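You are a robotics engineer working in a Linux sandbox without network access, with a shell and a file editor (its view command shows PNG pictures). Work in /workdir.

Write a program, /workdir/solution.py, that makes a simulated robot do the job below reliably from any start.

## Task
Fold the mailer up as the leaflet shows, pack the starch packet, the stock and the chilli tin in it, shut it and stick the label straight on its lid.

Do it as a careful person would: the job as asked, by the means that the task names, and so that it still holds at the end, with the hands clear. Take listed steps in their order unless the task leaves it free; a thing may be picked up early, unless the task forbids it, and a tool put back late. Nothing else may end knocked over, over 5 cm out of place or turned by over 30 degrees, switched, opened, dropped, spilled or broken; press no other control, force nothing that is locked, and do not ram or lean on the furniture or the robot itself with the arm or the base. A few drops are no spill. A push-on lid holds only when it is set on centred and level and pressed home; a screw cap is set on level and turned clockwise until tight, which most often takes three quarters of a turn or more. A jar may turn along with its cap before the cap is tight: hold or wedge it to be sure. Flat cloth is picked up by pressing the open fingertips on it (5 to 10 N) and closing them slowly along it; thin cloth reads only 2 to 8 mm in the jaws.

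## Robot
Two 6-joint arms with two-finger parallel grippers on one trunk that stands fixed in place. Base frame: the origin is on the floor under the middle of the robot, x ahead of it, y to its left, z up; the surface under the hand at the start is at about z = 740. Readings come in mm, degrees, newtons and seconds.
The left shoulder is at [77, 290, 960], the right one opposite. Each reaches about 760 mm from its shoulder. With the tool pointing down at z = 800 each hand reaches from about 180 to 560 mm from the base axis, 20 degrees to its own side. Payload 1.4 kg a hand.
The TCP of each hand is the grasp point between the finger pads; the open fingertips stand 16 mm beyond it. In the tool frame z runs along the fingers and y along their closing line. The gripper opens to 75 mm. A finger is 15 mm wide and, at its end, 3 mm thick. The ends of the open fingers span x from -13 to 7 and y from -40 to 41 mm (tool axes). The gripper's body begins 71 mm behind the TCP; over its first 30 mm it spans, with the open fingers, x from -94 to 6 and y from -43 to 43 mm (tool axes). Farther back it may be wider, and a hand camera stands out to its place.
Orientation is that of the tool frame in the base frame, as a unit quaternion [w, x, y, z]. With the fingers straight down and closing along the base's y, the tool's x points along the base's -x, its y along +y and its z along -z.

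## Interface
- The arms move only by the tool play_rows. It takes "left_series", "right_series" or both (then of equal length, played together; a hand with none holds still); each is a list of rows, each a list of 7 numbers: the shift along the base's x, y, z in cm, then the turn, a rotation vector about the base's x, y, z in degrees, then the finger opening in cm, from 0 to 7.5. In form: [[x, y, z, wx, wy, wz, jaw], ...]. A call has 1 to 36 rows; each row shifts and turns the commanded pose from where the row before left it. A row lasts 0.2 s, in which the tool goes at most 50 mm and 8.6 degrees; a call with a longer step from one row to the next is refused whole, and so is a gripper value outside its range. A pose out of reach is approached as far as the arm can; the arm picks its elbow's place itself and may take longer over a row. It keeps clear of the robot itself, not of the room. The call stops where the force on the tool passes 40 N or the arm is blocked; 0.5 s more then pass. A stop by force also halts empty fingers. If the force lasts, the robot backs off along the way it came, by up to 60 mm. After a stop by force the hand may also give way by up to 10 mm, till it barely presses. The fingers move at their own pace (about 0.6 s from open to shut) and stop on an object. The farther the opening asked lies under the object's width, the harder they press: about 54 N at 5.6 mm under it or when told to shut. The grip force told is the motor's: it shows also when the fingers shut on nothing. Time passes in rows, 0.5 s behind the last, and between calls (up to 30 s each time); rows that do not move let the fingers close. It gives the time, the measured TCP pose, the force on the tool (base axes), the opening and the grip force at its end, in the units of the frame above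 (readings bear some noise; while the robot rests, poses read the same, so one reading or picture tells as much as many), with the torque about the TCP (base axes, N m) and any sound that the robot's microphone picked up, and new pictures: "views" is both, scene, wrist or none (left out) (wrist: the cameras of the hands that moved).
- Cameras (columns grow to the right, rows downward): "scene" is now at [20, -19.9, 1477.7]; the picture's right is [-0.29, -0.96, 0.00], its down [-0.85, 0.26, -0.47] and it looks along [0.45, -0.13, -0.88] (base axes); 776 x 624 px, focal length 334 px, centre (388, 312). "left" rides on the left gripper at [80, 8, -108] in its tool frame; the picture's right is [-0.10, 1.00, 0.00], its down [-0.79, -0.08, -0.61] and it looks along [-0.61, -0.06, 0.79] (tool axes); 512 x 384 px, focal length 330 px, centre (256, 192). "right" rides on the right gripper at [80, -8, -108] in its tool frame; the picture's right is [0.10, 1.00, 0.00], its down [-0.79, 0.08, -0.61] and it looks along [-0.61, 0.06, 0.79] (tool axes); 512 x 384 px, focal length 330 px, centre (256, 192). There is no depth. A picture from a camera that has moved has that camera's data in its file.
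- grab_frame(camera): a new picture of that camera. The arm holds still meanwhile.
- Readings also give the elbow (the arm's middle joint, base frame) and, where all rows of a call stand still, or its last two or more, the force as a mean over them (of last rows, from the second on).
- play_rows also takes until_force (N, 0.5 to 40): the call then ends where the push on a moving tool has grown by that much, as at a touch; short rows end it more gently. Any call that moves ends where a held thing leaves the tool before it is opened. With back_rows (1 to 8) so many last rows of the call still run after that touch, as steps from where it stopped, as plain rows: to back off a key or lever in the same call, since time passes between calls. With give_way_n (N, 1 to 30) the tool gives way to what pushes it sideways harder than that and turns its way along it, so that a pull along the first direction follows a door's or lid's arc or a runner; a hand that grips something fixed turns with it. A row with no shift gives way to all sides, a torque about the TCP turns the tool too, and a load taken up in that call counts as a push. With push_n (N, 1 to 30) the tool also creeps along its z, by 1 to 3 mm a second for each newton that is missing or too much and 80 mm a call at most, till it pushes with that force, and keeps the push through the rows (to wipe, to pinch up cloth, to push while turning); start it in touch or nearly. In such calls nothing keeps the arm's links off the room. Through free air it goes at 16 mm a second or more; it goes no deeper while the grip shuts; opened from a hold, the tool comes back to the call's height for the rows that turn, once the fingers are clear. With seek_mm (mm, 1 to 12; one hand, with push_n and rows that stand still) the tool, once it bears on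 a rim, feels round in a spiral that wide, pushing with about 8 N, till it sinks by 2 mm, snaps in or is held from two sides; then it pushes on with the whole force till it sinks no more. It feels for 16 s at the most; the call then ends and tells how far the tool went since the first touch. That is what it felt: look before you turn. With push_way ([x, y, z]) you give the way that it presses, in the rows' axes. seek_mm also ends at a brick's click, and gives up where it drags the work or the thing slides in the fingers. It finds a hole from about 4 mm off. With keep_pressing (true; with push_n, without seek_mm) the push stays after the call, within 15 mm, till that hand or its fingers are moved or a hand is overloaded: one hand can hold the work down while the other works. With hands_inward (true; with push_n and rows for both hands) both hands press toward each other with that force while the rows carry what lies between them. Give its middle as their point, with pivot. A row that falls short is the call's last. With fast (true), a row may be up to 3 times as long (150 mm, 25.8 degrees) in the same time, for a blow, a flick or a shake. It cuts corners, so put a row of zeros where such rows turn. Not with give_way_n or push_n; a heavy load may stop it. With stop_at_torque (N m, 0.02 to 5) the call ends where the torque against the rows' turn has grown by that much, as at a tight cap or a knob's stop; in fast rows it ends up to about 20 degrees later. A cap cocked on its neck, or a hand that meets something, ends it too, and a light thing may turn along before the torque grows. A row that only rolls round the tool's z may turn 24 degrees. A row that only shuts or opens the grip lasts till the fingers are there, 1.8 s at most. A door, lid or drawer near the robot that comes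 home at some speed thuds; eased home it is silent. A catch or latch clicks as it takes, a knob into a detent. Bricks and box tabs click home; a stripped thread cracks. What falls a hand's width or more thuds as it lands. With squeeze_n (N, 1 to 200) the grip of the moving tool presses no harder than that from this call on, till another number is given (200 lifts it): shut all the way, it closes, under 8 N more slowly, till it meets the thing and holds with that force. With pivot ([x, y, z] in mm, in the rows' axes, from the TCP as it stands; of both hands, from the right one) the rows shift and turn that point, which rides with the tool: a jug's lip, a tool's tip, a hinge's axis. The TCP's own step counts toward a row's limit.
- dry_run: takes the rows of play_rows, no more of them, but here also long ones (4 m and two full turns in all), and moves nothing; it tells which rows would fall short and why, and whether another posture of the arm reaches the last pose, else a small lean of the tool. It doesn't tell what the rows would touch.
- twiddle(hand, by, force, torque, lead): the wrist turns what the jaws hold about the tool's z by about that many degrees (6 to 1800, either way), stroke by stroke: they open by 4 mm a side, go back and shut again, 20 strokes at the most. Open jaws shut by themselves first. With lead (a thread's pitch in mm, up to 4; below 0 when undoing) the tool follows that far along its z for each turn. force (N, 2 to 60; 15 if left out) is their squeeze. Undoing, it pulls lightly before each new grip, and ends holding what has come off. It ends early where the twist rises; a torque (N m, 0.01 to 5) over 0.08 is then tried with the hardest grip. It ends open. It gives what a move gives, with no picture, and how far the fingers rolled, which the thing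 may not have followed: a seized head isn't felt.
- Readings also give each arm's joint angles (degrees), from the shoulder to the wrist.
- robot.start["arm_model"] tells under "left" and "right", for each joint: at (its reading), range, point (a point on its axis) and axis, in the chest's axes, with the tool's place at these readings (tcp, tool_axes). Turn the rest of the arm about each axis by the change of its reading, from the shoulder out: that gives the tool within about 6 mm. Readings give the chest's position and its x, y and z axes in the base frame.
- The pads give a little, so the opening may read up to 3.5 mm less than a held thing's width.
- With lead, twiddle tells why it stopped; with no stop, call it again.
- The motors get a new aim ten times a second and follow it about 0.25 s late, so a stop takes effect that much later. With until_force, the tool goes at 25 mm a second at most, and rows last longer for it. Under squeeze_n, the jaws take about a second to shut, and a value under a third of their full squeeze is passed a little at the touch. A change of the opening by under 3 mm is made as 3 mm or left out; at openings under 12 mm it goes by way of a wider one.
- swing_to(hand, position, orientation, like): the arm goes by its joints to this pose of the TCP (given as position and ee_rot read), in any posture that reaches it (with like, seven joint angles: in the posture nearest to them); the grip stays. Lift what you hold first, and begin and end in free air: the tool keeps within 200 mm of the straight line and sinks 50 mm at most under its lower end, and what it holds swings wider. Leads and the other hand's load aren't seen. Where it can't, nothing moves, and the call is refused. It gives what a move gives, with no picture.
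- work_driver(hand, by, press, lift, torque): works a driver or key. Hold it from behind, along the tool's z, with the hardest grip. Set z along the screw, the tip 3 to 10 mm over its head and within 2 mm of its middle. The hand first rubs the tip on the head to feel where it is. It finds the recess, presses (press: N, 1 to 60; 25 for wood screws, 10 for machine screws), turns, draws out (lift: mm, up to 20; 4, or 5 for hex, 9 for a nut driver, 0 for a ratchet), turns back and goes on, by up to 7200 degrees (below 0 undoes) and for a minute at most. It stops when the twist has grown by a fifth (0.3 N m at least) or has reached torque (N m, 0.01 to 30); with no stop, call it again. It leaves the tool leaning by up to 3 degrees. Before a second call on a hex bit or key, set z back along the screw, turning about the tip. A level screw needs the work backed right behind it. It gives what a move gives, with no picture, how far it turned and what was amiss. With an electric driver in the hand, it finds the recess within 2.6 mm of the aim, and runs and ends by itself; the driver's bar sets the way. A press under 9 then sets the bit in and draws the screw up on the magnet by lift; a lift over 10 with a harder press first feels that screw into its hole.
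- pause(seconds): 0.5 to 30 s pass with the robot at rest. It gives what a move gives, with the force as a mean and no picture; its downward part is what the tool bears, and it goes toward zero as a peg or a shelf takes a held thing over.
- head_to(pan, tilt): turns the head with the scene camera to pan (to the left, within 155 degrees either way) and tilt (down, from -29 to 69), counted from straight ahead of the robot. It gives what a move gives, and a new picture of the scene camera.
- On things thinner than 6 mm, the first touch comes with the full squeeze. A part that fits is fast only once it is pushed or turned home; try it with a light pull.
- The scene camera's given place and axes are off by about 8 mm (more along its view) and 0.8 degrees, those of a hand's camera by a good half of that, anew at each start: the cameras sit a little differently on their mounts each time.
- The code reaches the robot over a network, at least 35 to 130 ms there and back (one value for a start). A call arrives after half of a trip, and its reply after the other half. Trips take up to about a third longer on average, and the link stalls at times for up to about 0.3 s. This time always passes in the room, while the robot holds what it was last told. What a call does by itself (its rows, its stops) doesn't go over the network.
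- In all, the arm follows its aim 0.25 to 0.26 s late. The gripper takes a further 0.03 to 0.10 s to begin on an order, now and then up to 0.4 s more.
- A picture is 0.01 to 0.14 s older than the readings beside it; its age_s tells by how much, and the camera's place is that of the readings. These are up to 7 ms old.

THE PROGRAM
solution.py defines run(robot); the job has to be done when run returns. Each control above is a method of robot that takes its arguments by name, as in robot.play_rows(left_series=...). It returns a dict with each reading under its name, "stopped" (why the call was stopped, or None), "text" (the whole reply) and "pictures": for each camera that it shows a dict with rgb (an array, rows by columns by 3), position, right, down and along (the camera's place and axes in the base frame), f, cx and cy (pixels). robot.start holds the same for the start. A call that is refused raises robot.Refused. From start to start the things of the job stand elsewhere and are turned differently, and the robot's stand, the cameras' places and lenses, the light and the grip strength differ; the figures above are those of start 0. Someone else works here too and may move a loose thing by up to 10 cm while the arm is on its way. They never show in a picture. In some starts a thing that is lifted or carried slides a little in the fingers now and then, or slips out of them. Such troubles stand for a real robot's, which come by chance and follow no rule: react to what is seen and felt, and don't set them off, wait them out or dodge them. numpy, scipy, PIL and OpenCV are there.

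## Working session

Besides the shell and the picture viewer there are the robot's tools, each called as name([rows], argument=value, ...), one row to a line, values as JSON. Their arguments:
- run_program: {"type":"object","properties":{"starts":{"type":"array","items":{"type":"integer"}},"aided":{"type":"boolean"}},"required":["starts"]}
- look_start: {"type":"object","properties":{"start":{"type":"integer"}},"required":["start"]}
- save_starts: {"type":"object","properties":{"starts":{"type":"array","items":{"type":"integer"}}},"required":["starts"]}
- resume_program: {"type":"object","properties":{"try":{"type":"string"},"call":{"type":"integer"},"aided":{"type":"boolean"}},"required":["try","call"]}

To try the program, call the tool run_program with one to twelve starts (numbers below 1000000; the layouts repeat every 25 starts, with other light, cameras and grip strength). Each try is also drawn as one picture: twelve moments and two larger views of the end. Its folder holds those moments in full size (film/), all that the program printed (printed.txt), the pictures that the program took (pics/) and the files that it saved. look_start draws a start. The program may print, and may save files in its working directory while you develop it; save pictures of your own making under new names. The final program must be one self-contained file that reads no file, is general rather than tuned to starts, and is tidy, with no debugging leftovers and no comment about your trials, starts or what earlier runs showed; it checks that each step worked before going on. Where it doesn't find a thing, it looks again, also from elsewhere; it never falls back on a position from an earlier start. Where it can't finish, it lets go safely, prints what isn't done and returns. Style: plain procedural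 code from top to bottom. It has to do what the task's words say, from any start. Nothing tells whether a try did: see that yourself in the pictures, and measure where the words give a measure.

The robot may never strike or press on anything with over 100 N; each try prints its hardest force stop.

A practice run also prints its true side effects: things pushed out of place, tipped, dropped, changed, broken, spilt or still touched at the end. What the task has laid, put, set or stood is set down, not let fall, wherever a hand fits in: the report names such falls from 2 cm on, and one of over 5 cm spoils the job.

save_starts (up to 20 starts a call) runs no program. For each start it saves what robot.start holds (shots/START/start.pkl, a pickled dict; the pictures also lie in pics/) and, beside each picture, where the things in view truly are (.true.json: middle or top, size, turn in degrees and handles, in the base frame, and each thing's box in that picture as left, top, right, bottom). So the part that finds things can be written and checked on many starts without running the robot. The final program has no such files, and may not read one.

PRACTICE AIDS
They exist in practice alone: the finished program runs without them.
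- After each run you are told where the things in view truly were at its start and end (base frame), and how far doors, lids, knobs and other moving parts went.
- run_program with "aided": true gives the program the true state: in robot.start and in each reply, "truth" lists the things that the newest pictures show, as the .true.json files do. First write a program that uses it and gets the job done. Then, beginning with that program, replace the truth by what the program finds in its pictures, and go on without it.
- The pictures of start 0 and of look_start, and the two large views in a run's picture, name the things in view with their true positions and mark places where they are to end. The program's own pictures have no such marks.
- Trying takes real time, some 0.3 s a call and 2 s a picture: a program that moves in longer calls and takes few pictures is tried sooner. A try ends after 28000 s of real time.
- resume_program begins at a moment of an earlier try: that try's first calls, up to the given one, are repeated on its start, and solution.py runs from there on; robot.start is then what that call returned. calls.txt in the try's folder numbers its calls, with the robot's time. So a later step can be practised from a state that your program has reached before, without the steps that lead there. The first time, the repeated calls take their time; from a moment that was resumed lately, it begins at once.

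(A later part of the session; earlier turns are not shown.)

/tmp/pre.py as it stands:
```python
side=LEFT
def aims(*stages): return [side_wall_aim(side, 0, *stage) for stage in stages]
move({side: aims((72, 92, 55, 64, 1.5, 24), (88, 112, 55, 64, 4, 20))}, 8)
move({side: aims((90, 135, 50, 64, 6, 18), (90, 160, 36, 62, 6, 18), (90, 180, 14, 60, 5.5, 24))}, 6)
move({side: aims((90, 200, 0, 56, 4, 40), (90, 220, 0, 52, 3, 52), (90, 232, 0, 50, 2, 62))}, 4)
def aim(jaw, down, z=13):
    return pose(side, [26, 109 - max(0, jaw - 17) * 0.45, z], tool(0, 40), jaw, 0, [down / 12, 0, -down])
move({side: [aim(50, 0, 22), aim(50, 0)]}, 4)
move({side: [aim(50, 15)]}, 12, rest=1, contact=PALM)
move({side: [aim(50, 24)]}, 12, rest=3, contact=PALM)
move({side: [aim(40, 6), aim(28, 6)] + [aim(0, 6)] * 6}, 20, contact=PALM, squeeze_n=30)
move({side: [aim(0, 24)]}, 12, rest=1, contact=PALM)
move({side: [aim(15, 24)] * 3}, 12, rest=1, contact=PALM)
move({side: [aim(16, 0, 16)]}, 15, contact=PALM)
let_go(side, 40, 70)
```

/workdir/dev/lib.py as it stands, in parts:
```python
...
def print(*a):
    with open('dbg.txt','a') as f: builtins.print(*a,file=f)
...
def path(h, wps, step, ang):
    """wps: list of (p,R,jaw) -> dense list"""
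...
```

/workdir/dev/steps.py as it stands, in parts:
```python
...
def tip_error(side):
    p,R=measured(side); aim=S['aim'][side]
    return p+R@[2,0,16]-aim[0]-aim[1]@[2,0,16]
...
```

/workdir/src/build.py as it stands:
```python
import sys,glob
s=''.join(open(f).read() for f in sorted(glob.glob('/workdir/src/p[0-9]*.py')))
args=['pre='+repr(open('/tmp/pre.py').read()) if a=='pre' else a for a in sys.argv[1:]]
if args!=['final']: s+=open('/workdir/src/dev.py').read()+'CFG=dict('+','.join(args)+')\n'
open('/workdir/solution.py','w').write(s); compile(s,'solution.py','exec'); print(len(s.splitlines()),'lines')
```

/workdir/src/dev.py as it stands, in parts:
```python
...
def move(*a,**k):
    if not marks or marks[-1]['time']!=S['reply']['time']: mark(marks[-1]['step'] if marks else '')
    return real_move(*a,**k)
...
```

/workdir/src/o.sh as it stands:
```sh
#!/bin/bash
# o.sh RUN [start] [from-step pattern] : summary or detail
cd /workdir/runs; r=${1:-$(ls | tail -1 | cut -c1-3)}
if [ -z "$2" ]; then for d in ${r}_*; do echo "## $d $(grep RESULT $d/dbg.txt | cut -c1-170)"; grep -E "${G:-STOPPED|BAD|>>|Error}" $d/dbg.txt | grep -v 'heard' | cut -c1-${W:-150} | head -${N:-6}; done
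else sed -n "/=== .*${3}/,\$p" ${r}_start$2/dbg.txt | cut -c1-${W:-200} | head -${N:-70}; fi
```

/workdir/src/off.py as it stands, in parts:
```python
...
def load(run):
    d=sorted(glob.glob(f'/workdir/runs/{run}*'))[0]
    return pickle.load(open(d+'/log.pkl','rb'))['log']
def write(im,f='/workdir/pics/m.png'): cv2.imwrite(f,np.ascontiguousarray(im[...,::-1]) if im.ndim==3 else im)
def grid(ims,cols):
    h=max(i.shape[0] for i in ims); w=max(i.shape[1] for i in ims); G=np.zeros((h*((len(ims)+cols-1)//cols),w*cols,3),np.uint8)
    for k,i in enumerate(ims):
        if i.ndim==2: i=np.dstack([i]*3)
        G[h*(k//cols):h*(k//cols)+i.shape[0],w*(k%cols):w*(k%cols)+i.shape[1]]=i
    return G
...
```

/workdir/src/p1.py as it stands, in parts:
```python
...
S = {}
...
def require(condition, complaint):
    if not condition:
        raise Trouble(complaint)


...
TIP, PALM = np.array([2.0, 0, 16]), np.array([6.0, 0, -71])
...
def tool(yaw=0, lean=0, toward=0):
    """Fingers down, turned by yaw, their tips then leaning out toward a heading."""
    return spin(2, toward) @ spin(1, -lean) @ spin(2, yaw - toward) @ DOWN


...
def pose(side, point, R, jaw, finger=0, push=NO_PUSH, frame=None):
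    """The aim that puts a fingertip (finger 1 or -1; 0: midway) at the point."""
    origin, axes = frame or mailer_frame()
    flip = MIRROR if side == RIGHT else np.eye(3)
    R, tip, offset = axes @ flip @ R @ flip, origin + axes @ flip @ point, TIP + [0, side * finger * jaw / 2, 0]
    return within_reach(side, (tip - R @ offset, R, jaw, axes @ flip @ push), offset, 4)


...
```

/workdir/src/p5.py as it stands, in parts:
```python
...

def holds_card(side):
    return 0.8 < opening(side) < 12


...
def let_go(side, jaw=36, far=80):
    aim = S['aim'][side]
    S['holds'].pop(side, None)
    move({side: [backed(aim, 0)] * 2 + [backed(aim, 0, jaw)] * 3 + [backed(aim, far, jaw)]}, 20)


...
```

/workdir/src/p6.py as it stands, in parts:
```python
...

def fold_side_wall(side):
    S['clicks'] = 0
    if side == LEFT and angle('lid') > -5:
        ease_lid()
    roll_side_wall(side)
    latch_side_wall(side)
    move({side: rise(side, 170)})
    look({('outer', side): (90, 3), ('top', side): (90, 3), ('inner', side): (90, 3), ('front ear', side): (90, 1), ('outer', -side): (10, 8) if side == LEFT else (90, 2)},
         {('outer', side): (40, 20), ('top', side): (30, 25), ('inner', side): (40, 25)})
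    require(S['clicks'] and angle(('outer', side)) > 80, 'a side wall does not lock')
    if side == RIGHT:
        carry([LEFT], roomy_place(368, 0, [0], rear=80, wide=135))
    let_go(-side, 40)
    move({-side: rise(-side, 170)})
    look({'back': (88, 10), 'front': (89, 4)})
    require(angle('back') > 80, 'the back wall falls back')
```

resume_program(try="067_start21", call=129, aided=true)

```text
start 21: the program ran to its end; ended at 398 s after 11 calls; force stops 0; side effects: kit box right back ear is still touched; kit box left side is still touched; kit box left inner is still touched; picture: runs/070_start21/film.png
truly, at the start (base frame, mm): mailer middle [322.0, 75.0, 741.0], turned -80.0 degrees; starch packet middle [390.0, 477.0, 754.0], turned -94.0 degrees; mailer inside top [326.0, 75.0, 743.0], turned -80.0 degrees; stock middle [478.0, 465.0, 754.0], turned -94.0 degrees; chilli tin middle [299.0, 488.0, 754.0], turned -97.0 degrees; label middle [344.0, -311.0, 815.0], turned -73.0 degrees; label feeder middle [378.0, -301.0, 777.0], turned -73.0 degrees; mailer right inner wall middle [361.0, -151.0, 741.0], turned to 0.0 degrees (shut 90.0, open 0.0); mailer right wall top middle [354.0, -113.0, 741.0], turned to 0.0 degrees (shut 90.0, open 0.0); mailer left inner wall middle [283.0, 300.0, 741.0], turned to 0.0 degrees (shut 90.0, open 0.0); mailer left wall top middle [290.0, 262.0, 741.0], turned to 0.0 degrees (shut 90.0, open 0.0); mailer right outer wall middle [347.0, -73.0, 741.0], turned to 0.0 degrees (shut 90.0, open 0.0); mailer left outer wall middle [296.0, 222.0, 741.0], turned to 0.0 degrees (shut 90.0, open 0.0); mailer left front ear middle [203.0, 194.0, 741.0], turned to -0.0 degrees (shut 90.0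, open 0.0); mailer right back ear middle [440.0, -45.0, 741.0], turned to 0.0 degrees (shut 90.0, open 0.0); mailer left back ear middle [394.0, 227.0, 741.0], turned to 0.0 degrees (shut 90.0, open 0.0)
truly, at the end (base frame, mm): mailer middle [428.0, 50.0, 742.0], turned -91.0 degrees; starch packet middle [390.0, 477.0, 754.0], turned -94.0 degrees; mailer inside top [432.0, 50.0, 743.0], turned -91.0 degrees; chilli tin middle [299.0, 488.0, 754.0], turned -97.0 degrees; label middle [344.0, -311.0, 815.0], turned -73.0 degrees; mailer left wall top middle [429.0, 172.0, 816.0], turned to 55.4 degrees (shut 90.0, open 0.0); mailer left inner wall middle [429.0, 136.0, 806.0], turned to 64.3 degrees (shut 90.0, open 0.0); mailer left outer wall middle [429.0, 169.0, 778.0], turned to 81.1 degrees (shut 90.0, open 0.0); mailer right front ear middle [389.0, -61.0, 779.0], turned to 86.7 degrees (shut 90.0, open 0.0); mailer right outer wall middle [426.0, -99.0, 750.0], turned to 13.3 degrees (shut 90.0, open 0.0); mailer right wall top middle [425.0, -137.0, 759.0], turned to -0.1 degrees (shut 90.0, open 0.0); mailer right lid wing middle [493.0, -80.0, 874.0], turned to 0.1 degrees (shut 90.0, open 0.0); mailer left lid wing middle [497.0, 179.0, 874.0], turned to -1.4 degrees (shut 90.0, open 0.0); mailer back wall middle [489.0, 50.0, 778.0], turned to 91.1 degrees (shut 90.0, open 0.0); mailer right inner wall middle [425.0, -176.0, 768.0], turned to 0.1 degrees (shut 90.0, open 0.0); mailer front wall middle [363.0, 51.0, 778.0], turned to 85.0 degrees (shut 90.0, open 0.0)
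truly, parts that move: mailer right inner wall turns from 90 (shut) to 0 (open) degrees: 0 at the start, 0 to 0.1 on the way, 0.1 at the end; mailer right wall top turns from 90 (shut) to 0 (open) degrees: 0 at the start, -0.1 to 0 on the way, -0.1 at the end; mailer left inner wall turns from 90 (shut) to 0 (open) degrees: 0 at the start, 0 to 101.7 on the way, 64.3 at the end; mailer left wall top turns from 90 (shut) to 0 (open) degrees: 0 at the start, 0 to 86 on the way, 55.4 at the end; mailer right outer wall turns from 90 (shut) to 0 (open) degrees: 0 at the start, 0 to 13.4 on the way, 13.3 at the end; mailer left outer wall turns from 90 (shut) to 0 (open) degrees: 0 at the start, 0 to 90.4 on the way, 81.1 at the end; mailer left front ear turns from 90 (shut) to 0 (open) degrees: -0 at the start, -0 to 90.9 on the way, 88.3 at the end; mailer right back ear turns from 90 (shut) to 0 (open) degrees: 0 at the start, 0 to 90.6 on the way, 90.6 at the end
DONE
```

```bash
cd /workdir; N=40 W=170 src/o.sh 070 21 "pre"
```

```text
=== pre
#130 <module>:3 L[13 127 73]e[0 3 -1]F[0 6 2]w65 R[28 -112 36]e[-4 -2 -5]F[-3 -2 16]w2.3 M[3 2 -2] FW=84 BW=91 LID=-8 LFE=89 LBE=90 LO=86 LT=22 LI=14 LW=-4 RFE=87 RBE=89 
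#131 <module>:4 L[15 118 72]e[1 8 2]F[-1 3 6]w59 M[3 2 -2] LO=90 LT=42 LI=56
#132 <module>:5 L[11 94 25]e[-3 4 -2]F[1 -1 2]w50 M[3 2 -2] LI=102
#133 <module>:8 L[16 93 21]e[-4 0 8]F[-4 1 11]w50 M[3 2 -2] LI=100
#134 <module>:9 L[15 94 18]e[-4 1 5]F[-4 -2 25]w50 M[4 2 -2] LO=89 LT=58 LI=87
#135 <module>:10 L[12 97 11]e[-7 4 -2]F[-6 -3 29]w50 M[4 2 -2] LO=88 LT=78 LI=70
#136 <module>:11 L[16 107 17]e[-2 -1 4]F[-2 -1 12]w23 M[4 2 -2] LO=89 LT=86 LI=81
#137 <module>:12 L[12 107 13]e[-6 0 0]F[-2 0 29]w23 M[4 2 -2] LT=85 LI=82
#138 <module>:13 L[12 108 13]e[-6 0 0]F[-2 -2 28]w22 M[4 2 -2] LI=82
#139 <module>:14 L[17 108 19]e[-2 0 3]F[-1 0 4]w19 M[4 2 -2] LT=77 LI=94
#140 let_go:734 L[-20 108 70]e[1 -1 1]F[3 -1 -2]w40 M[1 0 -1] LO=81 LT=55 LI=64
RESULT DONE
```

```bash
cd /workdir && python3 - <<'E'
import pickle
for l in pickle.load(open('runs/070_start21/log.pkl','rb'))['log'][5:10]: print(l['n'],l['r']['left_width'],l['r']['left_finger_force'])
E
python3 - <<'E'
s=open('/tmp/pre.py').read()
s=s[:s.index("move({side: [aim(50, 15)]}")]+'''move({side: [aim(50, 23)]}, 12, rest=3, contact=PALM)
move({side: [aim(40, 0, 20), aim(28, 0, 20)] + [aim(0, 0, 20)] * 5}, 20, contact=PALM, squeeze_n=200)
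move({side: [aim(0, 10)]}, 12, rest=1, contact=PALM)
move({side: [aim(0, 24)]}, 12, rest=1, contact=PALM)
move({side: [aim(0, 24)]}, 12, rest=3, contact=PALM, squeeze_n=10)
move({side: [aim(15, 24)] * 3}, 12, rest=1, contact=PALM)
move({side: [aim(16, 0, 16)]}, 15, contact=PALM)
let_go(side, 40, 70)
'''
open('/tmp/pre.py','w').write(s)
E
python3 src/build.py pre "first='end'"
```

```text
135 50.2 0.0
136 23.2 26.2
137 22.8 26.5
138 22.4 26.0
139 18.6 20.6
1171 lines
```

resume_program(try="067_start21", call=129, aided=true)

```text
start 21: the program ran to its end; ended at 399 s after 12 calls; force stops 0; side effects: kit box right back ear is still touched; picture: runs/071_start21/film.png
truly, at the start (base frame, mm): mailer middle [322.0, 75.0, 741.0], turned -80.0 degrees; starch packet middle [390.0, 477.0, 754.0], turned -94.0 degrees; mailer inside top [326.0, 75.0, 743.0], turned -80.0 degrees; stock middle [478.0, 465.0, 754.0], turned -94.0 degrees; chilli tin middle [299.0, 488.0, 754.0], turned -97.0 degrees; label middle [344.0, -311.0, 815.0], turned -73.0 degrees; label feeder middle [378.0, -301.0, 777.0], turned -73.0 degrees; mailer right inner wall middle [361.0, -151.0, 741.0], turned to 0.0 degrees (shut 90.0, open 0.0); mailer right wall top middle [354.0, -113.0, 741.0], turned to 0.0 degrees (shut 90.0, open 0.0); mailer left inner wall middle [283.0, 300.0, 741.0], turned to 0.0 degrees (shut 90.0, open 0.0); mailer left wall top middle [290.0, 262.0, 741.0], turned to 0.0 degrees (shut 90.0, open 0.0); mailer right outer wall middle [347.0, -73.0, 741.0], turned to 0.0 degrees (shut 90.0, open 0.0); mailer left outer wall middle [296.0, 222.0, 741.0], turned to 0.0 degrees (shut 90.0, open 0.0); mailer left front ear middle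 [203.0, 194.0, 741.0], turned to -0.0 degrees (shut 90.0, open 0.0); mailer right back ear middle [440.0, -45.0, 741.0], turned to 0.0 degrees (shut 90.0, open 0.0); mailer left back ear middle [394.0, 227.0, 741.0], turned to 0.0 degrees (shut 90.0, open 0.0)
truly, at the end (base frame, mm): mailer middle [431.0, 51.0, 741.0], turned -92.0 degrees; starch packet middle [390.0, 477.0, 754.0], turned -94.0 degrees; mailer inside top [435.0, 50.0, 743.0], turned -92.0 degrees; chilli tin middle [299.0, 488.0, 754.0], turned -97.0 degrees; label middle [344.0, -311.0, 815.0], turned -73.0 degrees; mailer right back ear middle [460.0, -61.0, 776.0], turned to 89.2 degrees (shut 90.0, open 0.0); mailer left wall top middle [436.0, 161.0, 814.0], turned to 90.6 degrees (shut 90.0, open 0.0); mailer left inner wall middle [435.0, 157.0, 778.0], turned to 88.8 degrees (shut 90.0, open 0.0); mailer left outer wall middle [436.0, 164.0, 778.0], turned to 89.6 degrees (shut 90.0, open 0.0); mailer right front ear middle [392.0, -59.0, 778.0], turned to 86.7 degrees (shut 90.0, open 0.0); mailer right outer wall middle [425.0, -98.0, 750.0], turned to 13.2 degrees (shut 90.0, open 0.0); mailer right wall top middle [424.0, -137.0, 759.0], turned to -0.1 degrees (shut 90.0, open 0.0); mailer right lid wing middle [493.0, -81.0, 874.0], turned to 0.1 degrees (shut 90.0, open 0.0); mailer left lid wing middle [504.0, 177.0, 874.0], turned to -1.4 degrees (shut 90.0, open 0.0); mailer back wall middle [492.0, 48.0, 778.0], turned to 91.1 degrees (shut 90.0, open 0.0); mailer front wall middle [369.0, 53.0, 778.0], turned to 88.1 degrees (shut 90.0, open 0.0)
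truly, parts that move: mailer right inner wall turns from 90 (shut) to 0 (open) degrees: 0 at the start, 0 to 0 on the way, 0 at the end; mailer right wall top turns from 90 (shut) to 0 (open) degrees: 0 at the start, -0.1 to 0 on the way, -0.1 at the end; mailer left inner wall turns from 90 (shut) to 0 (open) degrees: 0 at the start, 0 to 112.2 on the way, 88.8 at the end; mailer left wall top turns from 90 (shut) to 0 (open) degrees: 0 at the start, 0 to 91.4 on the way, 90.6 at the end; mailer right outer wall turns from 90 (shut) to 0 (open) degrees: 0 at the start, 0 to 13.4 on the way, 13.2 at the end; mailer left outer wall turns from 90 (shut) to 0 (open) degrees: 0 at the start, 0 to 90.4 on the way, 89.6 at the end; mailer left front ear turns from 90 (shut) to 0 (open) degrees: -0 at the start, -0 to 90.9 on the way, 89.6 at the end; mailer right back ear turns from 90 (shut) to 0 (open) degrees: 0 at the start, 0 to 89.2 on the way, 89.2 at the end
DONE
```

```bash
cd /workdir; N=40 W=170 src/o.sh 071 21 "pre"
```

```text
=== pre
#130 <module>:3 L[13 127 73]e[0 3 -1]F[0 6 2]w65 R[28 -112 36]e[-4 -2 -5]F[-3 -2 16]w2.3 M[3 2 -2] FW=84 BW=91 LID=-8 LFE=89 LBE=90 LO=86 LT=22 LI=14 LW=-4 RFE=87 RBE=89 
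#131 <module>:4 L[15 117 72]e[2 8 2]F[0 3 5]w59 M[3 2 -2] LO=90 LT=41 LI=57
#132 <module>:5 L[11 96 26]e[-3 6 -2]F[-1 -1 3]w50 M[3 2 -2] LI=103
#133 <module>:8 L[17 93 21]e[-3 0 8]F[-4 1 10]w50 M[3 2 -2] LI=101
#134 <module>:9 L[13 97 11]e[-6 4 -2]F[-5 -4 29]w50 M[4 2 -2] LO=88 LT=76 LI=72
#135 <module>:10 L[17 112 20]e[-2 3 0]F[1 0 0]w8.7 M[4 1 -2] LO=90 LT=68 LI=112
#136 <module>:11 L[16 113 18]e[-3 4 5]F[-4 2 20]w8.4 M[4 1 -2]
#137 <module>:12 L[10 115 10]e[-9 6 -3]F[-5 1 33]w8.4 M[4 1 -2]
#138 <module>:13 L[10 115 10]e[-8 6 -3]F[-5 0 32]w9 M[4 1 -2] LT=74 LI=106
#139 <module>:14 L[13 111 9]e[-6 3 -4]F[-6 -1 31]w15 M[4 1 -2] LO=90 LT=91 LI=89
   >> heard click, click
#140 <module>:15 L[19 110 19]e[0 2 3]F[0 0 0]w15 M[4 1 -2] LT=91
#141 let_go:734 L[-26 106 71]e[0 -1 1]F[2 0 0]w40 M[4 1 -2]
RESULT DONE
```

```bash
cd /workdir && python3 - <<'E'
def sub(f,a,b):
    s=open(f).read(); assert s.count(a)==1,(f,a,s.count(a)); open(f,'w').write(s.replace(a,b))
s=open('src/p6.py').read()
i=s.index("    move({side: aims((72, 92"); j=s.index("def fold_side_wall")
s=s[:i]+'''    move({side: aims((72, 92, 55, 64, 1.5, 24), (88, 112, 55, 64, 4, 20))}, 8)
    keep_up(side)
    move({side: aims((90, 135, 50, 64, 6, 18), (90, 160, 36, 62, 6, 18), (90, 180, 14, 60, 5.5, 24))}, 6)
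    keep_up(side)
    move({side: aims((90, 200, 0, 56, 4, 40), (90, 220, 0, 52, 3, 52), (90, 232, 0, 50, 2, 62))}, 4)
    keep_up(side)


def latch_side_wall(side):
    """The palm flattens the wall's top, the jaws bring the tabs over their slots, and as they ease the palm presses them home."""
    def aim(jaw, down, z=13):
        return pose(side, [26, 110 - max(0, jaw - 17) * 0.45, z], tool(0, 40), jaw, 0, [down / 12, 0, -down])

    S['clicks'] = 0
    for down in (23, 24, 25):
        move({side: [aim(50, 0, 22), aim(50, 0)]}, 5)
        move({side: [aim(50, down)] * 3 + [aim(jaw, down - 2) for jaw in (44, 38, 32, 32)]}, 12, contact=PALM)
        move({side: [aim(28, 0, 20)] + [aim(0, 0, 20)] * 5 + [aim(0, down)]}, 15, contact=PALM, squeeze_n=200)
        for squeeze in (10, 6, 3):
            if not S['clicks']:
                move({side: [aim(0, down)] * 3}, contact=PALM, squeeze_n=squeeze)
        move({side: [aim(15, down)] * 4 + [aim(16, 0, 16)]}, 20, contact=PALM)
        if S['clicks']:
            break
    let_go(side, 40, 70)


'''+s[j:]
s=s.replace("def fold_side_wall(side):\n    S['clicks'] = 0\n","def fold_side_wall(side):\n")
open('src/p6.py','w').write(s)
sub('src/p5.py',"def holds_card(side):",'''def keep_up(side, limit=18):
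    require(np.linalg.norm(tip_error(side)) < limit, 'a hand is held back')


def holds_card(side):''')
E
grep -n "^def " dev/steps.py | tr '\n' ' '; sed -n '/^def pack/,$p' dev/steps.py
```

```text
2:def park(side): return pose(side,[-40,210,190],tool(0,10,-90),50) 3:def rise(side,height=130): 6:def look(tag): 8:def hold(side,u,v,R=tool(0,15),force=20,jaw=75): 11:def flap(side,hinge,out,yaw,finger,a,r,lean,N=0,T=0,J=50): 15:def lift(side,hinge,out,yaw,finger,L,top,N=7,T=2,views='wrist'): 22:def back_ear(side): 26:def drag(x,y,yaw=0): 36:def ear_point(side,a,lean,jaw,r=40,d=25): 39:def swung(aim,point,vector,jaw=None,push=(0,0,0)): 42:def backed(aim,d,jaw=None): return aim[0]-d*aim[1][:,2],aim[1],aim[2] if jaw is None else jaw,np.zeros(3) 43:def pinch(side,aim,jaw=36,far=80): 46:def let_go(side,jaw=36,far=80): 48:def tilt_back_wall(side,by,press=2): 51:def carry(x,y,yaw=0): 57:def back_wall(x,y): 61:def front_wall(): 72:def tip_error(side): 75:def fold(side,aim_at,angles,force,views='none'): 84:def front_fold(): 91:def holder(side,u=10,v=150,F=20): 94:def ear_grip(side,wall,e,jaw=0,d=38,h=40,lean=8,off=0,up=0): 97:def front_ear(side,wall,e0): 110:def side_holder(side,F=20): 113:def on_inner(outer,inner,r): 116:def side_lift(side): 126:def hold_back_wall(): 133:def fork(side,v,z,lean,J,push=(0,0,0),u=-20,fwd=22): 135:def side_roll(side): 144:def side_click(side): 151:def side_lift2(side,u=-5): 165:def wall_holder(side,F=12): 169:def latch(side): 178:def side_roll2(side,press=12): 197:def world(tip,R,jaw,push=(0,0,0)): return np.array(tip,float)-R@[2,0,16],R,jaw,np.array(push,float) 198:def room(side,aim): 200:def pack(name,v,width): 213:def spread(): 218:def shift_box(side,x,y,yaw=0): 223:def wing_fork(side,z=138): 233:def wing_release(side,z=138): 236:def tuck_fork(side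,top=130): 244:def on_lid(side,d,fwd,J,f=0,h=88,gap=1.5,lean=45): 247:def shut(side,J=35): 254:def tuck_fork(side,top=130): 263:def tip_of(aim): return aim[0]+aim[1]@[2,0,16] 264:def push_round(side,aim_at,start,end,force,step=20,most=12,views='none'): 279:def tuck_fork(side,top=130): 290:def tuck_break(side): 297:def lean_lid(side,by): 300:def tuck_fork(side,d=45,top=130): 309:def corner(side,d,w,r,fwd,f=0,v=40,lean=30,J=None): def pack(name,v,width):
    t=H['truth'][name]; tip=np.array([*t['centre'][:2],747.])
    Rs=[spin(2,t['yaw']+90+sg)@tool(0,26) for sg in ((-90,90) if name!='chilli tin' else (-90,-60,-30,0,30,60,90))]
    R=max(Rs,key=lambda R:room(LEFT,world(tip,R,0)))
    W=lambda z,J:world(tip+[0,0,z],R,J)
    V=lambda v,J: pose(LEFT,[-30,v,125],tool(0,22),J)
    move({LEFT:[V(300,72),W(90,72),W(70,72)]},free=True,views='wrist'); st('above')
    move({LEFT:[W(0,72)]},14,rest=1,views='wrist')
    move({LEFT:[W(0,0)]*5},squeeze_n=25,views='wrist'); st('gripped')
    P=lambda z,J=0,f=0: pose(LEFT,[-3,v,z],tool(0,26),J,0,[0,0,-f])
    move({LEFT:[W(30,0),W(70,0),V(300,0),V(v,0),P(100)]},25,free=True,views='wrist'); st('over box')
    move({LEFT:[P(20)]},14); move({LEFT:[P(6),P(6,0,2)]},4,rest=1,views='wrist'); st('down')
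    move({LEFT:[P(6,width+8)]*3+[P(100,width+8),V(v,width+8)]},14,views='both'); st('out'); dbg(H['truth'][name])
def spread():
    P=lambda z,J: pose(LEFT,[-3,0,z],tool(0,26),J)
    move({LEFT:[P(120,6),P(90,6)]},free=True); move({LEFT:[P(9,6)]},14,rest=1,views='wrist')
    move({LEFT:[P(9,J) for J in (20,30,40,50,60,70,70)]},views='wrist'); st('spread')
    move({LEFT:[P(9,60),P(100,60),pose(LEFT,[-30,0,125],tool(0,22),60)]},14,views='both'); st('out')
def shift_box(side,x,y,yaw=0):
    o,A=S['mailer']; a0=np.degrees(np.arctan2(A[1,0],A[0,0])); goal=np.array([x,y,TABLE]); aim=S['aim'][side]
    def moved(t,up,f=0):
        R=spin(2,t*(yaw-a0)); return o+t*(goal-o)+R@(aim[0]-o)+[0,0,up],R@aim[1],0,np.array([0,0,-f])
    move({side:[moved(0,4),moved(.5,4),moved(1,4),moved(1,0),moved(1,0,12)]},10,views='both'); true_frame(); st('shifted')
def wing_fork(side,z=138):
    R=tool(90,60,-90)
    def W(w,J,T=0,gap=3,r=42):
        c,s=cos_sin(w); return pose(side,[61.5-r*s+gap*c,102+r*c+gap*s,z],R,J,1,[-T*c,-T*s,0])
    move({side:[pose(side,[-20,300,170],tool(30,30,-90),60),W(0,60,0,24,150),W(0,60,0,24,100)]},free=True,views='wrist'); st('beside')
    move({side:[W(0,60,0,24)]},14,views='wrist'); st('behind')
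    move({side:[W(0,60,0,10),W(20,60,1),W(45,60,1.5),W(70,60,2),W(90,60,2.5)]},7,views='wrist'); st('90')
    move({side:[W(110,56,3),W(130,46,3)]},7,views='wrist'); st('130')
    C=pose(side,[58.5,64,z],R,0)
    move({side:[W(150,34,2),W(165,22,1),C,C,C,C]},7,squeeze_n=200,views='both'); st('squeezed')
def wing_release(side,z=138):
    R=tool(90,60,-90)
    move({side:[pose(side,[65,64,z],R,J,-1) for J in (14,28,42,56,70,70)]+[pose(side,[70,110,z+25],R,72,-1),pose(side,[70,210,z+50],R,72,-1)]},14,views='both'); st('released')
def tuck_fork(side,top=130):
    R=tool(-90,45,-90)
    def W(w,J,T=0,gap=3,r=42,v=40):
        c,s=cos_sin(w); return pose(side,[61.5-r*s+gap*c,v,194.5+r*c+gap*s],R,J,-1,[-T*c,0,-T*s])
    move({side:[pose(side,[40,260,220],tool(20,45,-90),60),pose(side,[60,220,235],tool(-45,45,-90),60),W(0,60,0,26,42,150)]},free=True,views='wrist'); st('beside')
    move({side:[W(0,60,0,26)]},14,views='wrist'); st('behind')
    move({side:[W(0,60,0,10),W(20,60,1.5),W(45,60,3),W(70,60,4.5),W(90,58,5.5)]},7,views='both'); st('90')
    move({side:[W(110,48,5),W(top,38,3),W(top,35,0)]},5,rest=2,views='both'); st('corner')
def on_lid(side,d,fwd,J,f=0,h=88,gap=1.5,lean=45):
    c,s=cos_sin(d)
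    return pose(side,[61.5-h*c+gap*s,40,74.5+h*s+gap*c],spin(1,-fwd)@tool(-90,lean,-90),J,1,[-f*s,0,-f*c])
def shut(side,J=35):
    U=lambda *a,**k: on_lid(side,*a,**k)
    move({side:[U(80,7,J),U(65,17,J,.5),U(50,27,J,1)]},8,views='both'); st('50')
    move({side:[U(35,37,J,1.5),U(20,45,J,2)]},6,views='both'); st('20')
    move({side:[U(19,30,46,2),U(18,15,60,2),U(17,8,70,2)]},6,views='both'); st('opened')
    move({side:[U(8,5,70,3),U(0,0,70,5),U(0,0,70,10)]},4,rest=2,views='both'); st('pressed')
    move({side:[U(0,0,70,0),U(0,0,70,0,gap=60)]},6,views='both'); st('off')
def tuck_fork(side,top=130):
    R=tool(-90,45,-90)
    def W(w,T=0,gap=3,r=47,v=40):
        c,s=cos_sin(w); J=np.interp(w,[90,110,130,150,180],[62,54,40,28,6])
        return pose(side,[61.5-r*s+gap*c,v,194.5+r*c+gap*s],R,J,-1,[-T*c,0,-T*s])
    move({side:[pose(side,[40,260,220],tool(20,45,-90),60),pose(side,[60,220,235],tool(-45,45,-90),60),W(0,0,26,47,150)]},free=True); st('beside')
    move({side:[W(0,0,26)]},14); move({side:[W(0,0,8),W(5,2)]},6,views='wrist'); st('behind')
    fold(side,W,[5,20,40,65,90,110,top],lambda a:np.interp(a,[5,20,60,100,130],[2,4,5.5,6.5,5]),'wrist')
    move({side:[W(top,0)]},5,rest=2,views='both'); st('corner')
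def tip_of(aim): return aim[0]+aim[1]@[2,0,16]
def push_round(side,aim_at,start,end,force,step=20,most=12,views='none'):
    grid=np.arange(start-20,end+30,2.0); aims=[aim_at(a) for a in grid]
    finger=lambda p,R,jaw:tip_of((p,R))-R[:,1]*0
    angle=start
    for _ in range(24):
        goal=min(angle+step,end); path=[]
        for a in np.linspace(angle,goal,3)[1:]:
            way=aim_at(a-4)[3]
            path.append((*aim_at(a)[:3],force*way))
        if not move({side:path},7,views=views): return False
        lag=-tip_error(side)@way; r=aim_at.r
        angle=goal-np.degrees(lag/r)
        force=np.clip(force+0.17*lag,0,most); st(f'goal {goal:.0f} at {angle:.0f} T={force:.1f}')
        if angle>end-4: return True
    return False
def tuck_fork(side,top=130):
    R=tool(-90,45,-90)
    def W(w,T=1,gap=3,r=None,v=40):
        r=r or np.interp(w,[30,90],[52,45]); c,s=cos_sin(w); J=np.interp(w,[90,110,130,150,180],[66,56,42,28,6])
        return pose(side,[58-r*s+gap*c,v,194.5+r*c+gap*s],R,J,-1,[-T*c,0,-T*s])
    W.r=48
    if S['aim'][side][0][2]<960:
        move({side:[pose(side,[40,260,220],tool(20,45,-90),60),pose(side,[60,220,235],tool(-45,45,-90),60),W(0,0,28,52,150)]},free=True); st('beside')
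    move({side:[W(0,0,28)]},14)
    push_round(side,W,0,top,4,views='wrist')
    move({side:[W(top,0)]},5,rest=2,views='both'); st('corner')
def tuck_break(side):
    def G(w,J=0,r=28,v=55):
        c,s=cos_sin(w); return pose(side,[61.5-r*s,v,194.5+r*c],spin(1,-w)@tool(-90,45,-90),J)
    move({side:[pose(side,[40,260,220],tool(20,45,-90),50),pose(side,[50,220,260],tool(-45,45,-90),50),backed(G(0,50),100)]},free=True); st('beside')
    move({side:[G(0,50)]+[G(0)]*4},14,squeeze_n=200,views='wrist'); st('pinched')
    move({side:[G(w) for w in range(15,91,15)]},8,views='both'); st('rolled')
    move({side:[G(w) for w in (75,60,48)]},12); let_go(side,44,80); st('let go')
def lean_lid(side,by):
    aim=S['aim'][side]
    move({side:[swung(aim,[61.5,0,74.5],[0,-a,0],None,[0,0,-6]) for a in np.linspace(0,by,5)]},7,views='both'); st('leaned')
def tuck_fork(side,d=45,top=130):
    hu,hz=61.5-120*cos_sin(d)[0],74.5+120*cos_sin(d)[1]
    def W(w,T=1,gap=3,r=44,v=40):
        c,s=cos_sin(w+90-d); J=np.interp(w,[60,90,110,130],[70,70,60,44])
        return pose(side,[hu-r*s+gap*c,v,hz+r*c+gap*s],spin(1,-np.interp(w,[50,130],[10,30]))@tool(-90,30,-90),J,-1,[-T*c,0,-T*s])
    move({side:[W(45,0,70,44,90),W(45,0,40)]},free=True,views='wrist'); st('above')
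    for a,b in ((45,70),(70,95),(95,115),(115,top)):
        move({side:[W(w,np.interp(w,[45,90],[0,5])) for w in np.linspace(a,b,4)]},7,views='wrist'); st(str(b))
    move({side:[W(top,0)]},5,rest=2,views='both'); st('corner')
def corner(side,d,w,r,fwd,f=0,v=40,lean=30,J=None):
    """lower finger on the tuck at r, upper finger on the lid"""
    hu,hz=61.5-120*cos_sin(d)[0],74.5+120*cos_sin(d)[1]
    c,s=cos_sin(w+90-d)
    a_t=(fwd-90)-(180-d+w-360); a_l=-d-(fwd-90)
    depth=r*cos_sin(a_t)[0]
    if J is None: J=r*cos_sin(a_t)[1]+depth*np.tan(np.radians(a_l))+3
    return pose(side,[hu-r*s+1.5*c,v,hz+r*c+1.5*s],spin(1,-fwd)@tool(-90,lean,-90),J,-1,[0,0,-f])
```

```bash
cd /workdir && for r in 043 044 049 050 051 053 054 055; do echo "#### $r"; tail -n +3 runs/${r}_start2/solution.py | cut -c1-260; done
```

```text
#### 043
def run(robot): harness(robot,main,'041',146)
def main():
    true_frame(); move({RIGHT:[pose(RIGHT,[-60,300,190],tool(0,10,-90),50)]})
    pack('starch packet',43,52); true_frame(); pack('stock',-43,50); true_frame(); spread(); true_frame(); pack('chilli tin',0,54)
    look('packed')
    for n in ('starch packet','stock','chilli tin'):
        o,A=S['mailer']; t=H['truth'][n]; dbg(n,A.T@(t['centre']-o),t['yaw'],t['tilt'])
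#### 044
def run(robot): harness(robot,main,'043',161)
def main():
    true_frame(); move({LEFT:[pose(LEFT,[-30,300,150],tool(0,22),50)]})
    move({RIGHT:[pose(RIGHT,[-30,200,170],tool(0,22),44)]})
    wall_holder(RIGHT); shift_box(RIGHT,365,0); mark('held')
    wing_fork(LEFT); mark('left wing')
    let_go(RIGHT,40,70); move({RIGHT:[pose(RIGHT,[-50,110,130],tool(0,22),44),pose(RIGHT,[-50,260,150],tool(0,22),44)]},views='both'); true_frame()
    wing_fork(RIGHT); mark('right wing'); wing_release(RIGHT); mark('right released')
#### 049
def run(robot): harness(robot,main,'044',179)
def main():
    H['brief']=1; true_frame(); tuck_break(RIGHT); mark('broken')
    lean_lid(LEFT,45); true_frame(); mark('leaned')
    tuck_fork(RIGHT); mark('corner')
#### 050
def run(robot): harness(robot,main,'049',191)
def main():
    H['brief']=1; true_frame(); C=lambda *a,**k: corner(RIGHT,*a,**k)
    dbg([C(45,w,40,20)[2] for w in (110,120,130)])
    move({RIGHT:[C(45,120,42,25,1),C(45,128,42,22,2)]},5,rest=2,views='both'); st('corner')
    true_frame()
    aim=S['aim'][LEFT]; p,R=aim[:2]
    L=lambda J,out,up: (p+R[:,1]*0-out*R[:,2]+[0,0,up],R,J,np.zeros(3))
    move({LEFT:[L(10,0,0),L(24,5,0),L(36,20,0),L(44,45,0),L(44,100,0)]},10,views='both'); st('released'); true_frame(); mark('released')
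    move({RIGHT:[C(38,128,40,27,2),C(30,125,38,33,2.5)]},5,views='both'); st('30')
    move({RIGHT:[C(24,120,36,36,3),C(20,115,33,38,3)]},5,views='both'); st('20'); true_frame(); mark('in')
#### 051
def run(robot): harness(robot,main,'050',195)
def main():
    H['brief']=1; true_frame()
    U=lambda d,fwd,J,f=0,h=92,gap=1.5: on_lid(RIGHT,d,fwd,J,f,h,gap,30)
    move({RIGHT:[U(20,25,50,2),U(19,10,64,2),U(18,0,72,2)]},6,views='both'); st('opened')
    true_frame()
    move({RIGHT:[U(8,-5,72,3),U(0,-8,72,5)]},4,rest=2,views='both'); st('5N')
    move({RIGHT:[U(0,-8,72,12)]},4,rest=2,views='both'); st('12N'); mark('pressed')
    move({RIGHT:[U(0,-8,72,0),U(0,-8,72,0,gap=60)]},6,views='both'); st('off')
    move({s:rise(s,190)+[park(s)] for s in NAME},views='both'); st('parked')
    S['reply']=S['robot'].pause(seconds=20); move({RIGHT:[park(RIGHT)]},views='scene'); st('later'); mark('shut')
#### 053
def run(robot): harness(robot,main,'052',203)
def main():
    H['brief']=1; t=H['truth']['label']; dbg(t)
    o=np.array(t['centre'],float); A=spin(2,t['yaw']+90)
    def W(a,z,J,lean=50,yaw=-90): return world(o+A@[a,0,z],A@tool(yaw,lean,0),J)
    for y in (-90,90): dbg(inverse(RIGHT,*W(-33,2,0,50,y)[:2]))
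    S['reply']=S['robot'].head_to(pan=-45,tilt=55)
    L=lambda tag: (st(tag),dbg('    ',H['truth']['label']['centre'],H['truth']['label']['yaw'],H['truth']['label']['tilt'],H['truth']['label']['size']))
    move({RIGHT:[W(-80,70,34,30),W(-75,30,34)]},views='both',free=True); L('near')
    move({RIGHT:[W(-35,3,34)]},10,rest=1,views='both'); L('around'); mark('around')
    move({RIGHT:[W(-35,3,J) for J in (24,14,0,0,0,0)]},squeeze_n=200,views='both'); L('pinched'); mark('pinched')
    move({RIGHT:[W(-40,20,0)]},6,views='both'); L('up')
    move({RIGHT:[W(-45,50,0)]},8,views='both'); L('up')
    move({RIGHT:[W(-50,110,0)]},10,views='both'); L('up'); mark('up')
#### 054
def run(robot): harness(robot,main,'053',210)
def main():
    H['brief']=1; true_frame(); o,A=S['mailer']
    def L(tag):
        t=H['truth']['label']; st(tag); dbg('    ',A.T@(t['centre']-o),t['yaw'],t['tilt'],t['size'],t.get('foot_top_z'))
    S['reply']=S['robot'].head_to(pan=0,tilt=60)
    P=lambda u,z,lean=60,J=0,f=0,push=(0,0,0): pose(RIGHT,[u,18,z],tool(90,lean,0),J,f,push)
    Z=lambda th,c=84,lean=60: P(49-c*cos_sin(th)[0],73+c*cos_sin(th)[1],lean)
    dbg(inverse(RIGHT,*Z(36)[:2]),inverse(RIGHT,*Z(4)[:2]))
    move({RIGHT:[pose(RIGHT,[-30,220,190],tool(90,50,0),0),P(-19,160)]},25,views='both',free=True); L('hover'); mark('hover')
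    move({RIGHT:[Z(36)]},8,rest=1,views='both'); L('touch')
    move({RIGHT:[Z(26),Z(16,83)]},5,views='both'); L('16')
    move({RIGHT:[Z(10,83),Z(5,82.5)]},4,rest=1,views='both'); L('5'); mark('laid')
#### 055
def run(robot): harness(robot,main,'054',215)
def main():
    H['brief']=1; true_frame(); o,A=S['mailer']
    def L(tag):
        t=H['truth']['label']; st(tag); dbg('    ',A.T@(t['centre']-o),t['yaw'],t['tilt'],t['size'],t.get('foot_top_z'))
    Q=lambda u,z,f=0,J=36: pose(LEFT,[u,-18,z],tool(0,0),J,0,[0,0,-f])
    Q2=lambda u,z,f=0,J=24: pose(LEFT,[u,-18,z],tool(-90,25,-90),J,0,[0,0,-f])
    move({LEFT:[Q2(28,130),Q2(28,95)]},free=True,views='both'); L('above')
    move({LEFT:[Q2(28,74),Q2(28,74,7)]},5,rest=1,views='both'); L('press')
    P=lambda u,z,J=0: pose(RIGHT,[u,18,z],tool(90,60,0),J,1)
    p,R,_,_=S['aim'][RIGHT]; y=R[:,1]*np.sign(R[2,1])
    O=lambda J,back,up=0: (p+y*J/2-back*A[:,0]+[0,0,up],R,J,np.zeros(3))
    move({RIGHT:[O(6,0),O(14,0),O(16,0),O(16,0)]},views='both'); L('open')
    move({RIGHT:[O(16,12)]},4,views='both'); L('back')
    move({RIGHT:[O(16,45)]},6,views='both'); L('back')
    move({RIGHT:rise(RIGHT,160)+[park(RIGHT)]},views='both'); L('away'); mark('away')
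    for u in (0,-22,-38):
        move({LEFT:[Q(u+25,90),Q(u,90),Q(u,74),Q(u,74,7),Q(u,74,7),Q(u,74),Q(u,90)]},8,views='both'); L('pressed')
    move({LEFT:rise(LEFT,160)+[park(LEFT)]},views='both'); L('done'); mark('done')
```

```bash
cd /workdir && cat src/off.py; python3 - <<'E'
import sys; sys.path.insert(0,'/workdir/src')
from off import *
L=pickle.load(open('runs/043_start2/log.pkl','rb')); L=L['log'] if isinstance(L,dict) else L
ims=[l['r']['pictures']['left']['rgb'][::-1,::-1] for l in L if 'left' in l['r'].get('pictures',{})]
print(len(ims))
write(grid([cv2.resize(ims[i],None,fx=.75,fy=.75,interpolation=cv2.INTER_AREA) for i in (0,1,3,4,6,7,9,10,14,15,17,18) if i<len(ims)],4))
E
```

```text
"""offline helpers: exec the parts into this module"""
import os; os.environ['OMP_NUM_THREADS']='1'
import sys,glob,pickle,time
for f in sorted(glob.glob('/workdir/src/p[0-9]*.py')): exec(compile(open(f).read(),f,'exec'))
cv2.setNumThreads(1)
np.set_printoptions(precision=1,suppress=True,linewidth=200)
def load(run):
    d=sorted(glob.glob(f'/workdir/runs/{run}*'))[0]
    return pickle.load(open(d+'/log.pkl','rb'))['log']
def write(im,f='/workdir/pics/m.png'): cv2.imwrite(f,np.ascontiguousarray(im[...,::-1]) if im.ndim==3 else im)
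def grid(ims,cols):
    h=max(i.shape[0] for i in ims); w=max(i.shape[1] for i in ims); G=np.zeros((h*((len(ims)+cols-1)//cols),w*cols,3),np.uint8)
    for k,i in enumerate(ims):
        if i.ndim==2: i=np.dstack([i]*3)
        G[h*(k//cols):h*(k//cols)+i.shape[0],w*(k%cols):w*(k%cols)+i.shape[1]]=i
    return G
def overlay(views,x,scale=2,text=''):
    ims=[]
    for v,e in zip(views,model_edges(views,x)):
        k=scale if v['camera'] else scale*1.2
        im=cv2.resize(v['rgb'],None,fx=k,fy=k,interpolation=cv2.INTER_CUBIC); im=(255*(im/255.)**.7).astype(np.uint8)
        sc=lookup(v['fine'],e['bins'],e['pixels'])
        for p,n,s in zip(e['pixels'],e['normals'],sc):
            c=(0,255,0) if s>.05 else (90,90,255) if s==0 else (255,0,0); d=np.array([-n[1],n[0]])*1.2; q=(p+.5)*k-.5
            cv2.line(im,tuple(((q-d)*16).astype(int)),tuple(((q+d)*16).astype(int)),c,1,cv2.LINE_AA,4)
        if not v['camera'] and len(e['pixels']):
            c=np.clip(((e['pixels'].min(0)+e['pixels'].max(0))/2*k-[128*scale,96*scale]).astype(int),0,None); im=im[c[1]:c[1]+int(192*scale),c[0]:c[0]+int(256*scale)]
        else: im=im[::-1,::-1]
        im=np.ascontiguousarray(im); cv2.putText(im,text+NAME[v['camera']][0],(2,12),0,.45,(255,255,0),1); ims.append(im)
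    return ims
22
```

View /workdir/pics/m.png

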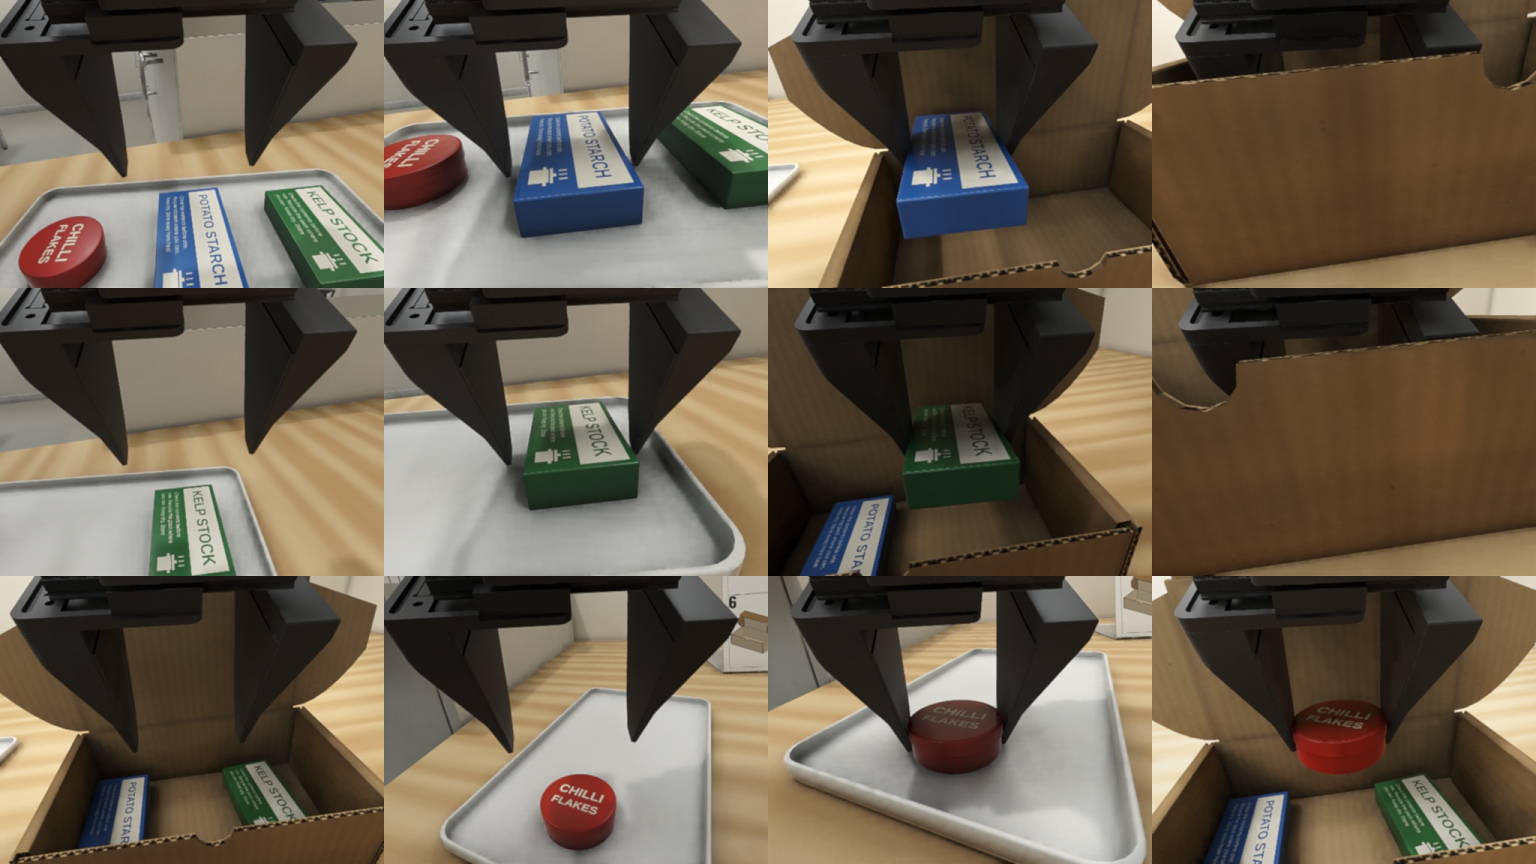

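```bash
cd /workdir && python3 - <<'E'
import sys; sys.path.insert(0,'/workdir/src')
from off import *
ims=[]
for r in ('053','054','055'):
    L=pickle.load(open(f'runs/{r}_start2/log.pkl','rb')); L=L['log'] if isinstance(L,dict) else L
    P=[l['r']['pictures'] for l in L if l['r'].get('pictures')]
    print(r,len(P))
    if r=='053': ims+=[P[0]['scene']['rgb'][120:504,130:642]]+[P[i]['right']['rgb'][::-1,::-1] for i in (1,2,3,5,6)]
    if r=='054': ims+=[P[i]['right']['rgb'][::-1,::-1] for i in (1,2,4)]+[P[1]['scene']['rgb'][170:362,260:516].repeat(2,0).repeat(2,1)]
    if r=='055': ims+=[P[0]['left']['rgb'][::-1,::-1],P[-1]['left']['rgb'][::-1,::-1]]
write(grid([cv2.resize(i,None,fx=.75,fy=.75,interpolation=cv2.INTER_AREA) for i in ims],4))
E
python3 - <<'E'
import json,glob
for s in range(25):
    f=glob.glob(f'/workdir/shots/{s}/pics/*scene.true.json')[0]; T=json.load(open(f)); T=T if isinstance(T,list) else T.get('things',T)
    d={t['name']:t for t in T}
    g=lambda n:(f"{d[n]['centre'][0]:.0f},{d[n]['centre'][1]:.0f},{d[n]['yaw']:.0f}" if n in d else '-')
    print(s,*[g(n) for n in('chilli tin','starch packet','stock','white goods tray','label')],sep=' | ')
E
```

```text
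053 7
054 5
055 10
0 | 246,218,-82 | 336,230,-79 | 425,241,-79 | 333,229,-82 | 290,-497,-88
1 | 327,436,-80 | 416,452,-77 | 504,468,-77 | - | 372,-374,-75
2 | 398,352,-100 | 488,336,-97 | 575,320,-97 | 485,337,-100 | 483,-454,-75
3 | 359,489,-95 | 449,480,-92 | 538,472,-92 | 446,480,-95 | 405,-308,-86
4 | 356,313,-108 | 442,284,-105 | 526,256,-105 | 439,285,-108 | 427,-525,-74
5 | 307,206,-72 | 394,234,-69 | 478,262,-69 | 391,233,-72 | 375,-459,-108
6 | 389,438,-101 | 478,420,-98 | 566,402,-98 | 475,421,-101 | 415,-334,-83
7 | 316,370,-83 | 406,382,-80 | 495,393,-80 | 403,381,-83 | 415,-372,-76
8 | 267,441,-94 | 358,434,-91 | 446,428,-91 | 355,435,-94 | 303,-432,-66
9 | 325,456,-111 | 410,423,-108 | 493,391,-108 | - | 417,-340,-78
10 | 399,369,-101 | 488,351,-98 | 575,333,-98 | 485,351,-101 | 410,-459,-72
11 | 275,320,-92 | 366,317,-89 | 455,314,-89 | - | 364,-520,-89
12 | 284,452,-72 | 370,480,-69 | 455,507,-69 | - | 334,-302,-87
13 | 416,511,-94 | 507,504,-91 | 596,498,-91 | 504,505,-94 | 488,-295,-103
14 | 358,498,-98 | 448,485,-95 | 537,473,-95 | - | 460,-298,-54
15 | 356,382,-71 | 442,412,-68 | 527,440,-68 | 440,411,-71 | 435,-371,-95
16 | 353,337,-95 | 443,329,-92 | 532,322,-92 | - | 351,-449,-116
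17 | 312,417,-95 | 403,409,-92 | 491,401,-92 | - | 376,-357,-73
18 | 356,354,-85 | 446,361,-82 | 535,369,-82 | 443,361,-85 | 349,-400,-88
19 | 357,463,-78 | 446,482,-75 | 533,501,-75 | 443,481,-78 | 409,-362,-101
20 | 292,386,-103 | 381,365,-100 | 467,344,-100 | - | 332,-421,-76
21 | 299,488,-97 | 390,477,-94 | 478,465,-94 | - | 344,-311,-73
22 | 334,316,-85 | 425,324,-82 | 514,332,-82 | 422,324,-85 | 342,-419,-86
23 | 332,460,-93 | 423,454,-90 | 512,449,-90 | 420,454,-93 | 359,-351,-77
24 | 353,397,-94 | 444,391,-91 | 532,385,-91 | - | 352,-352,-60
```

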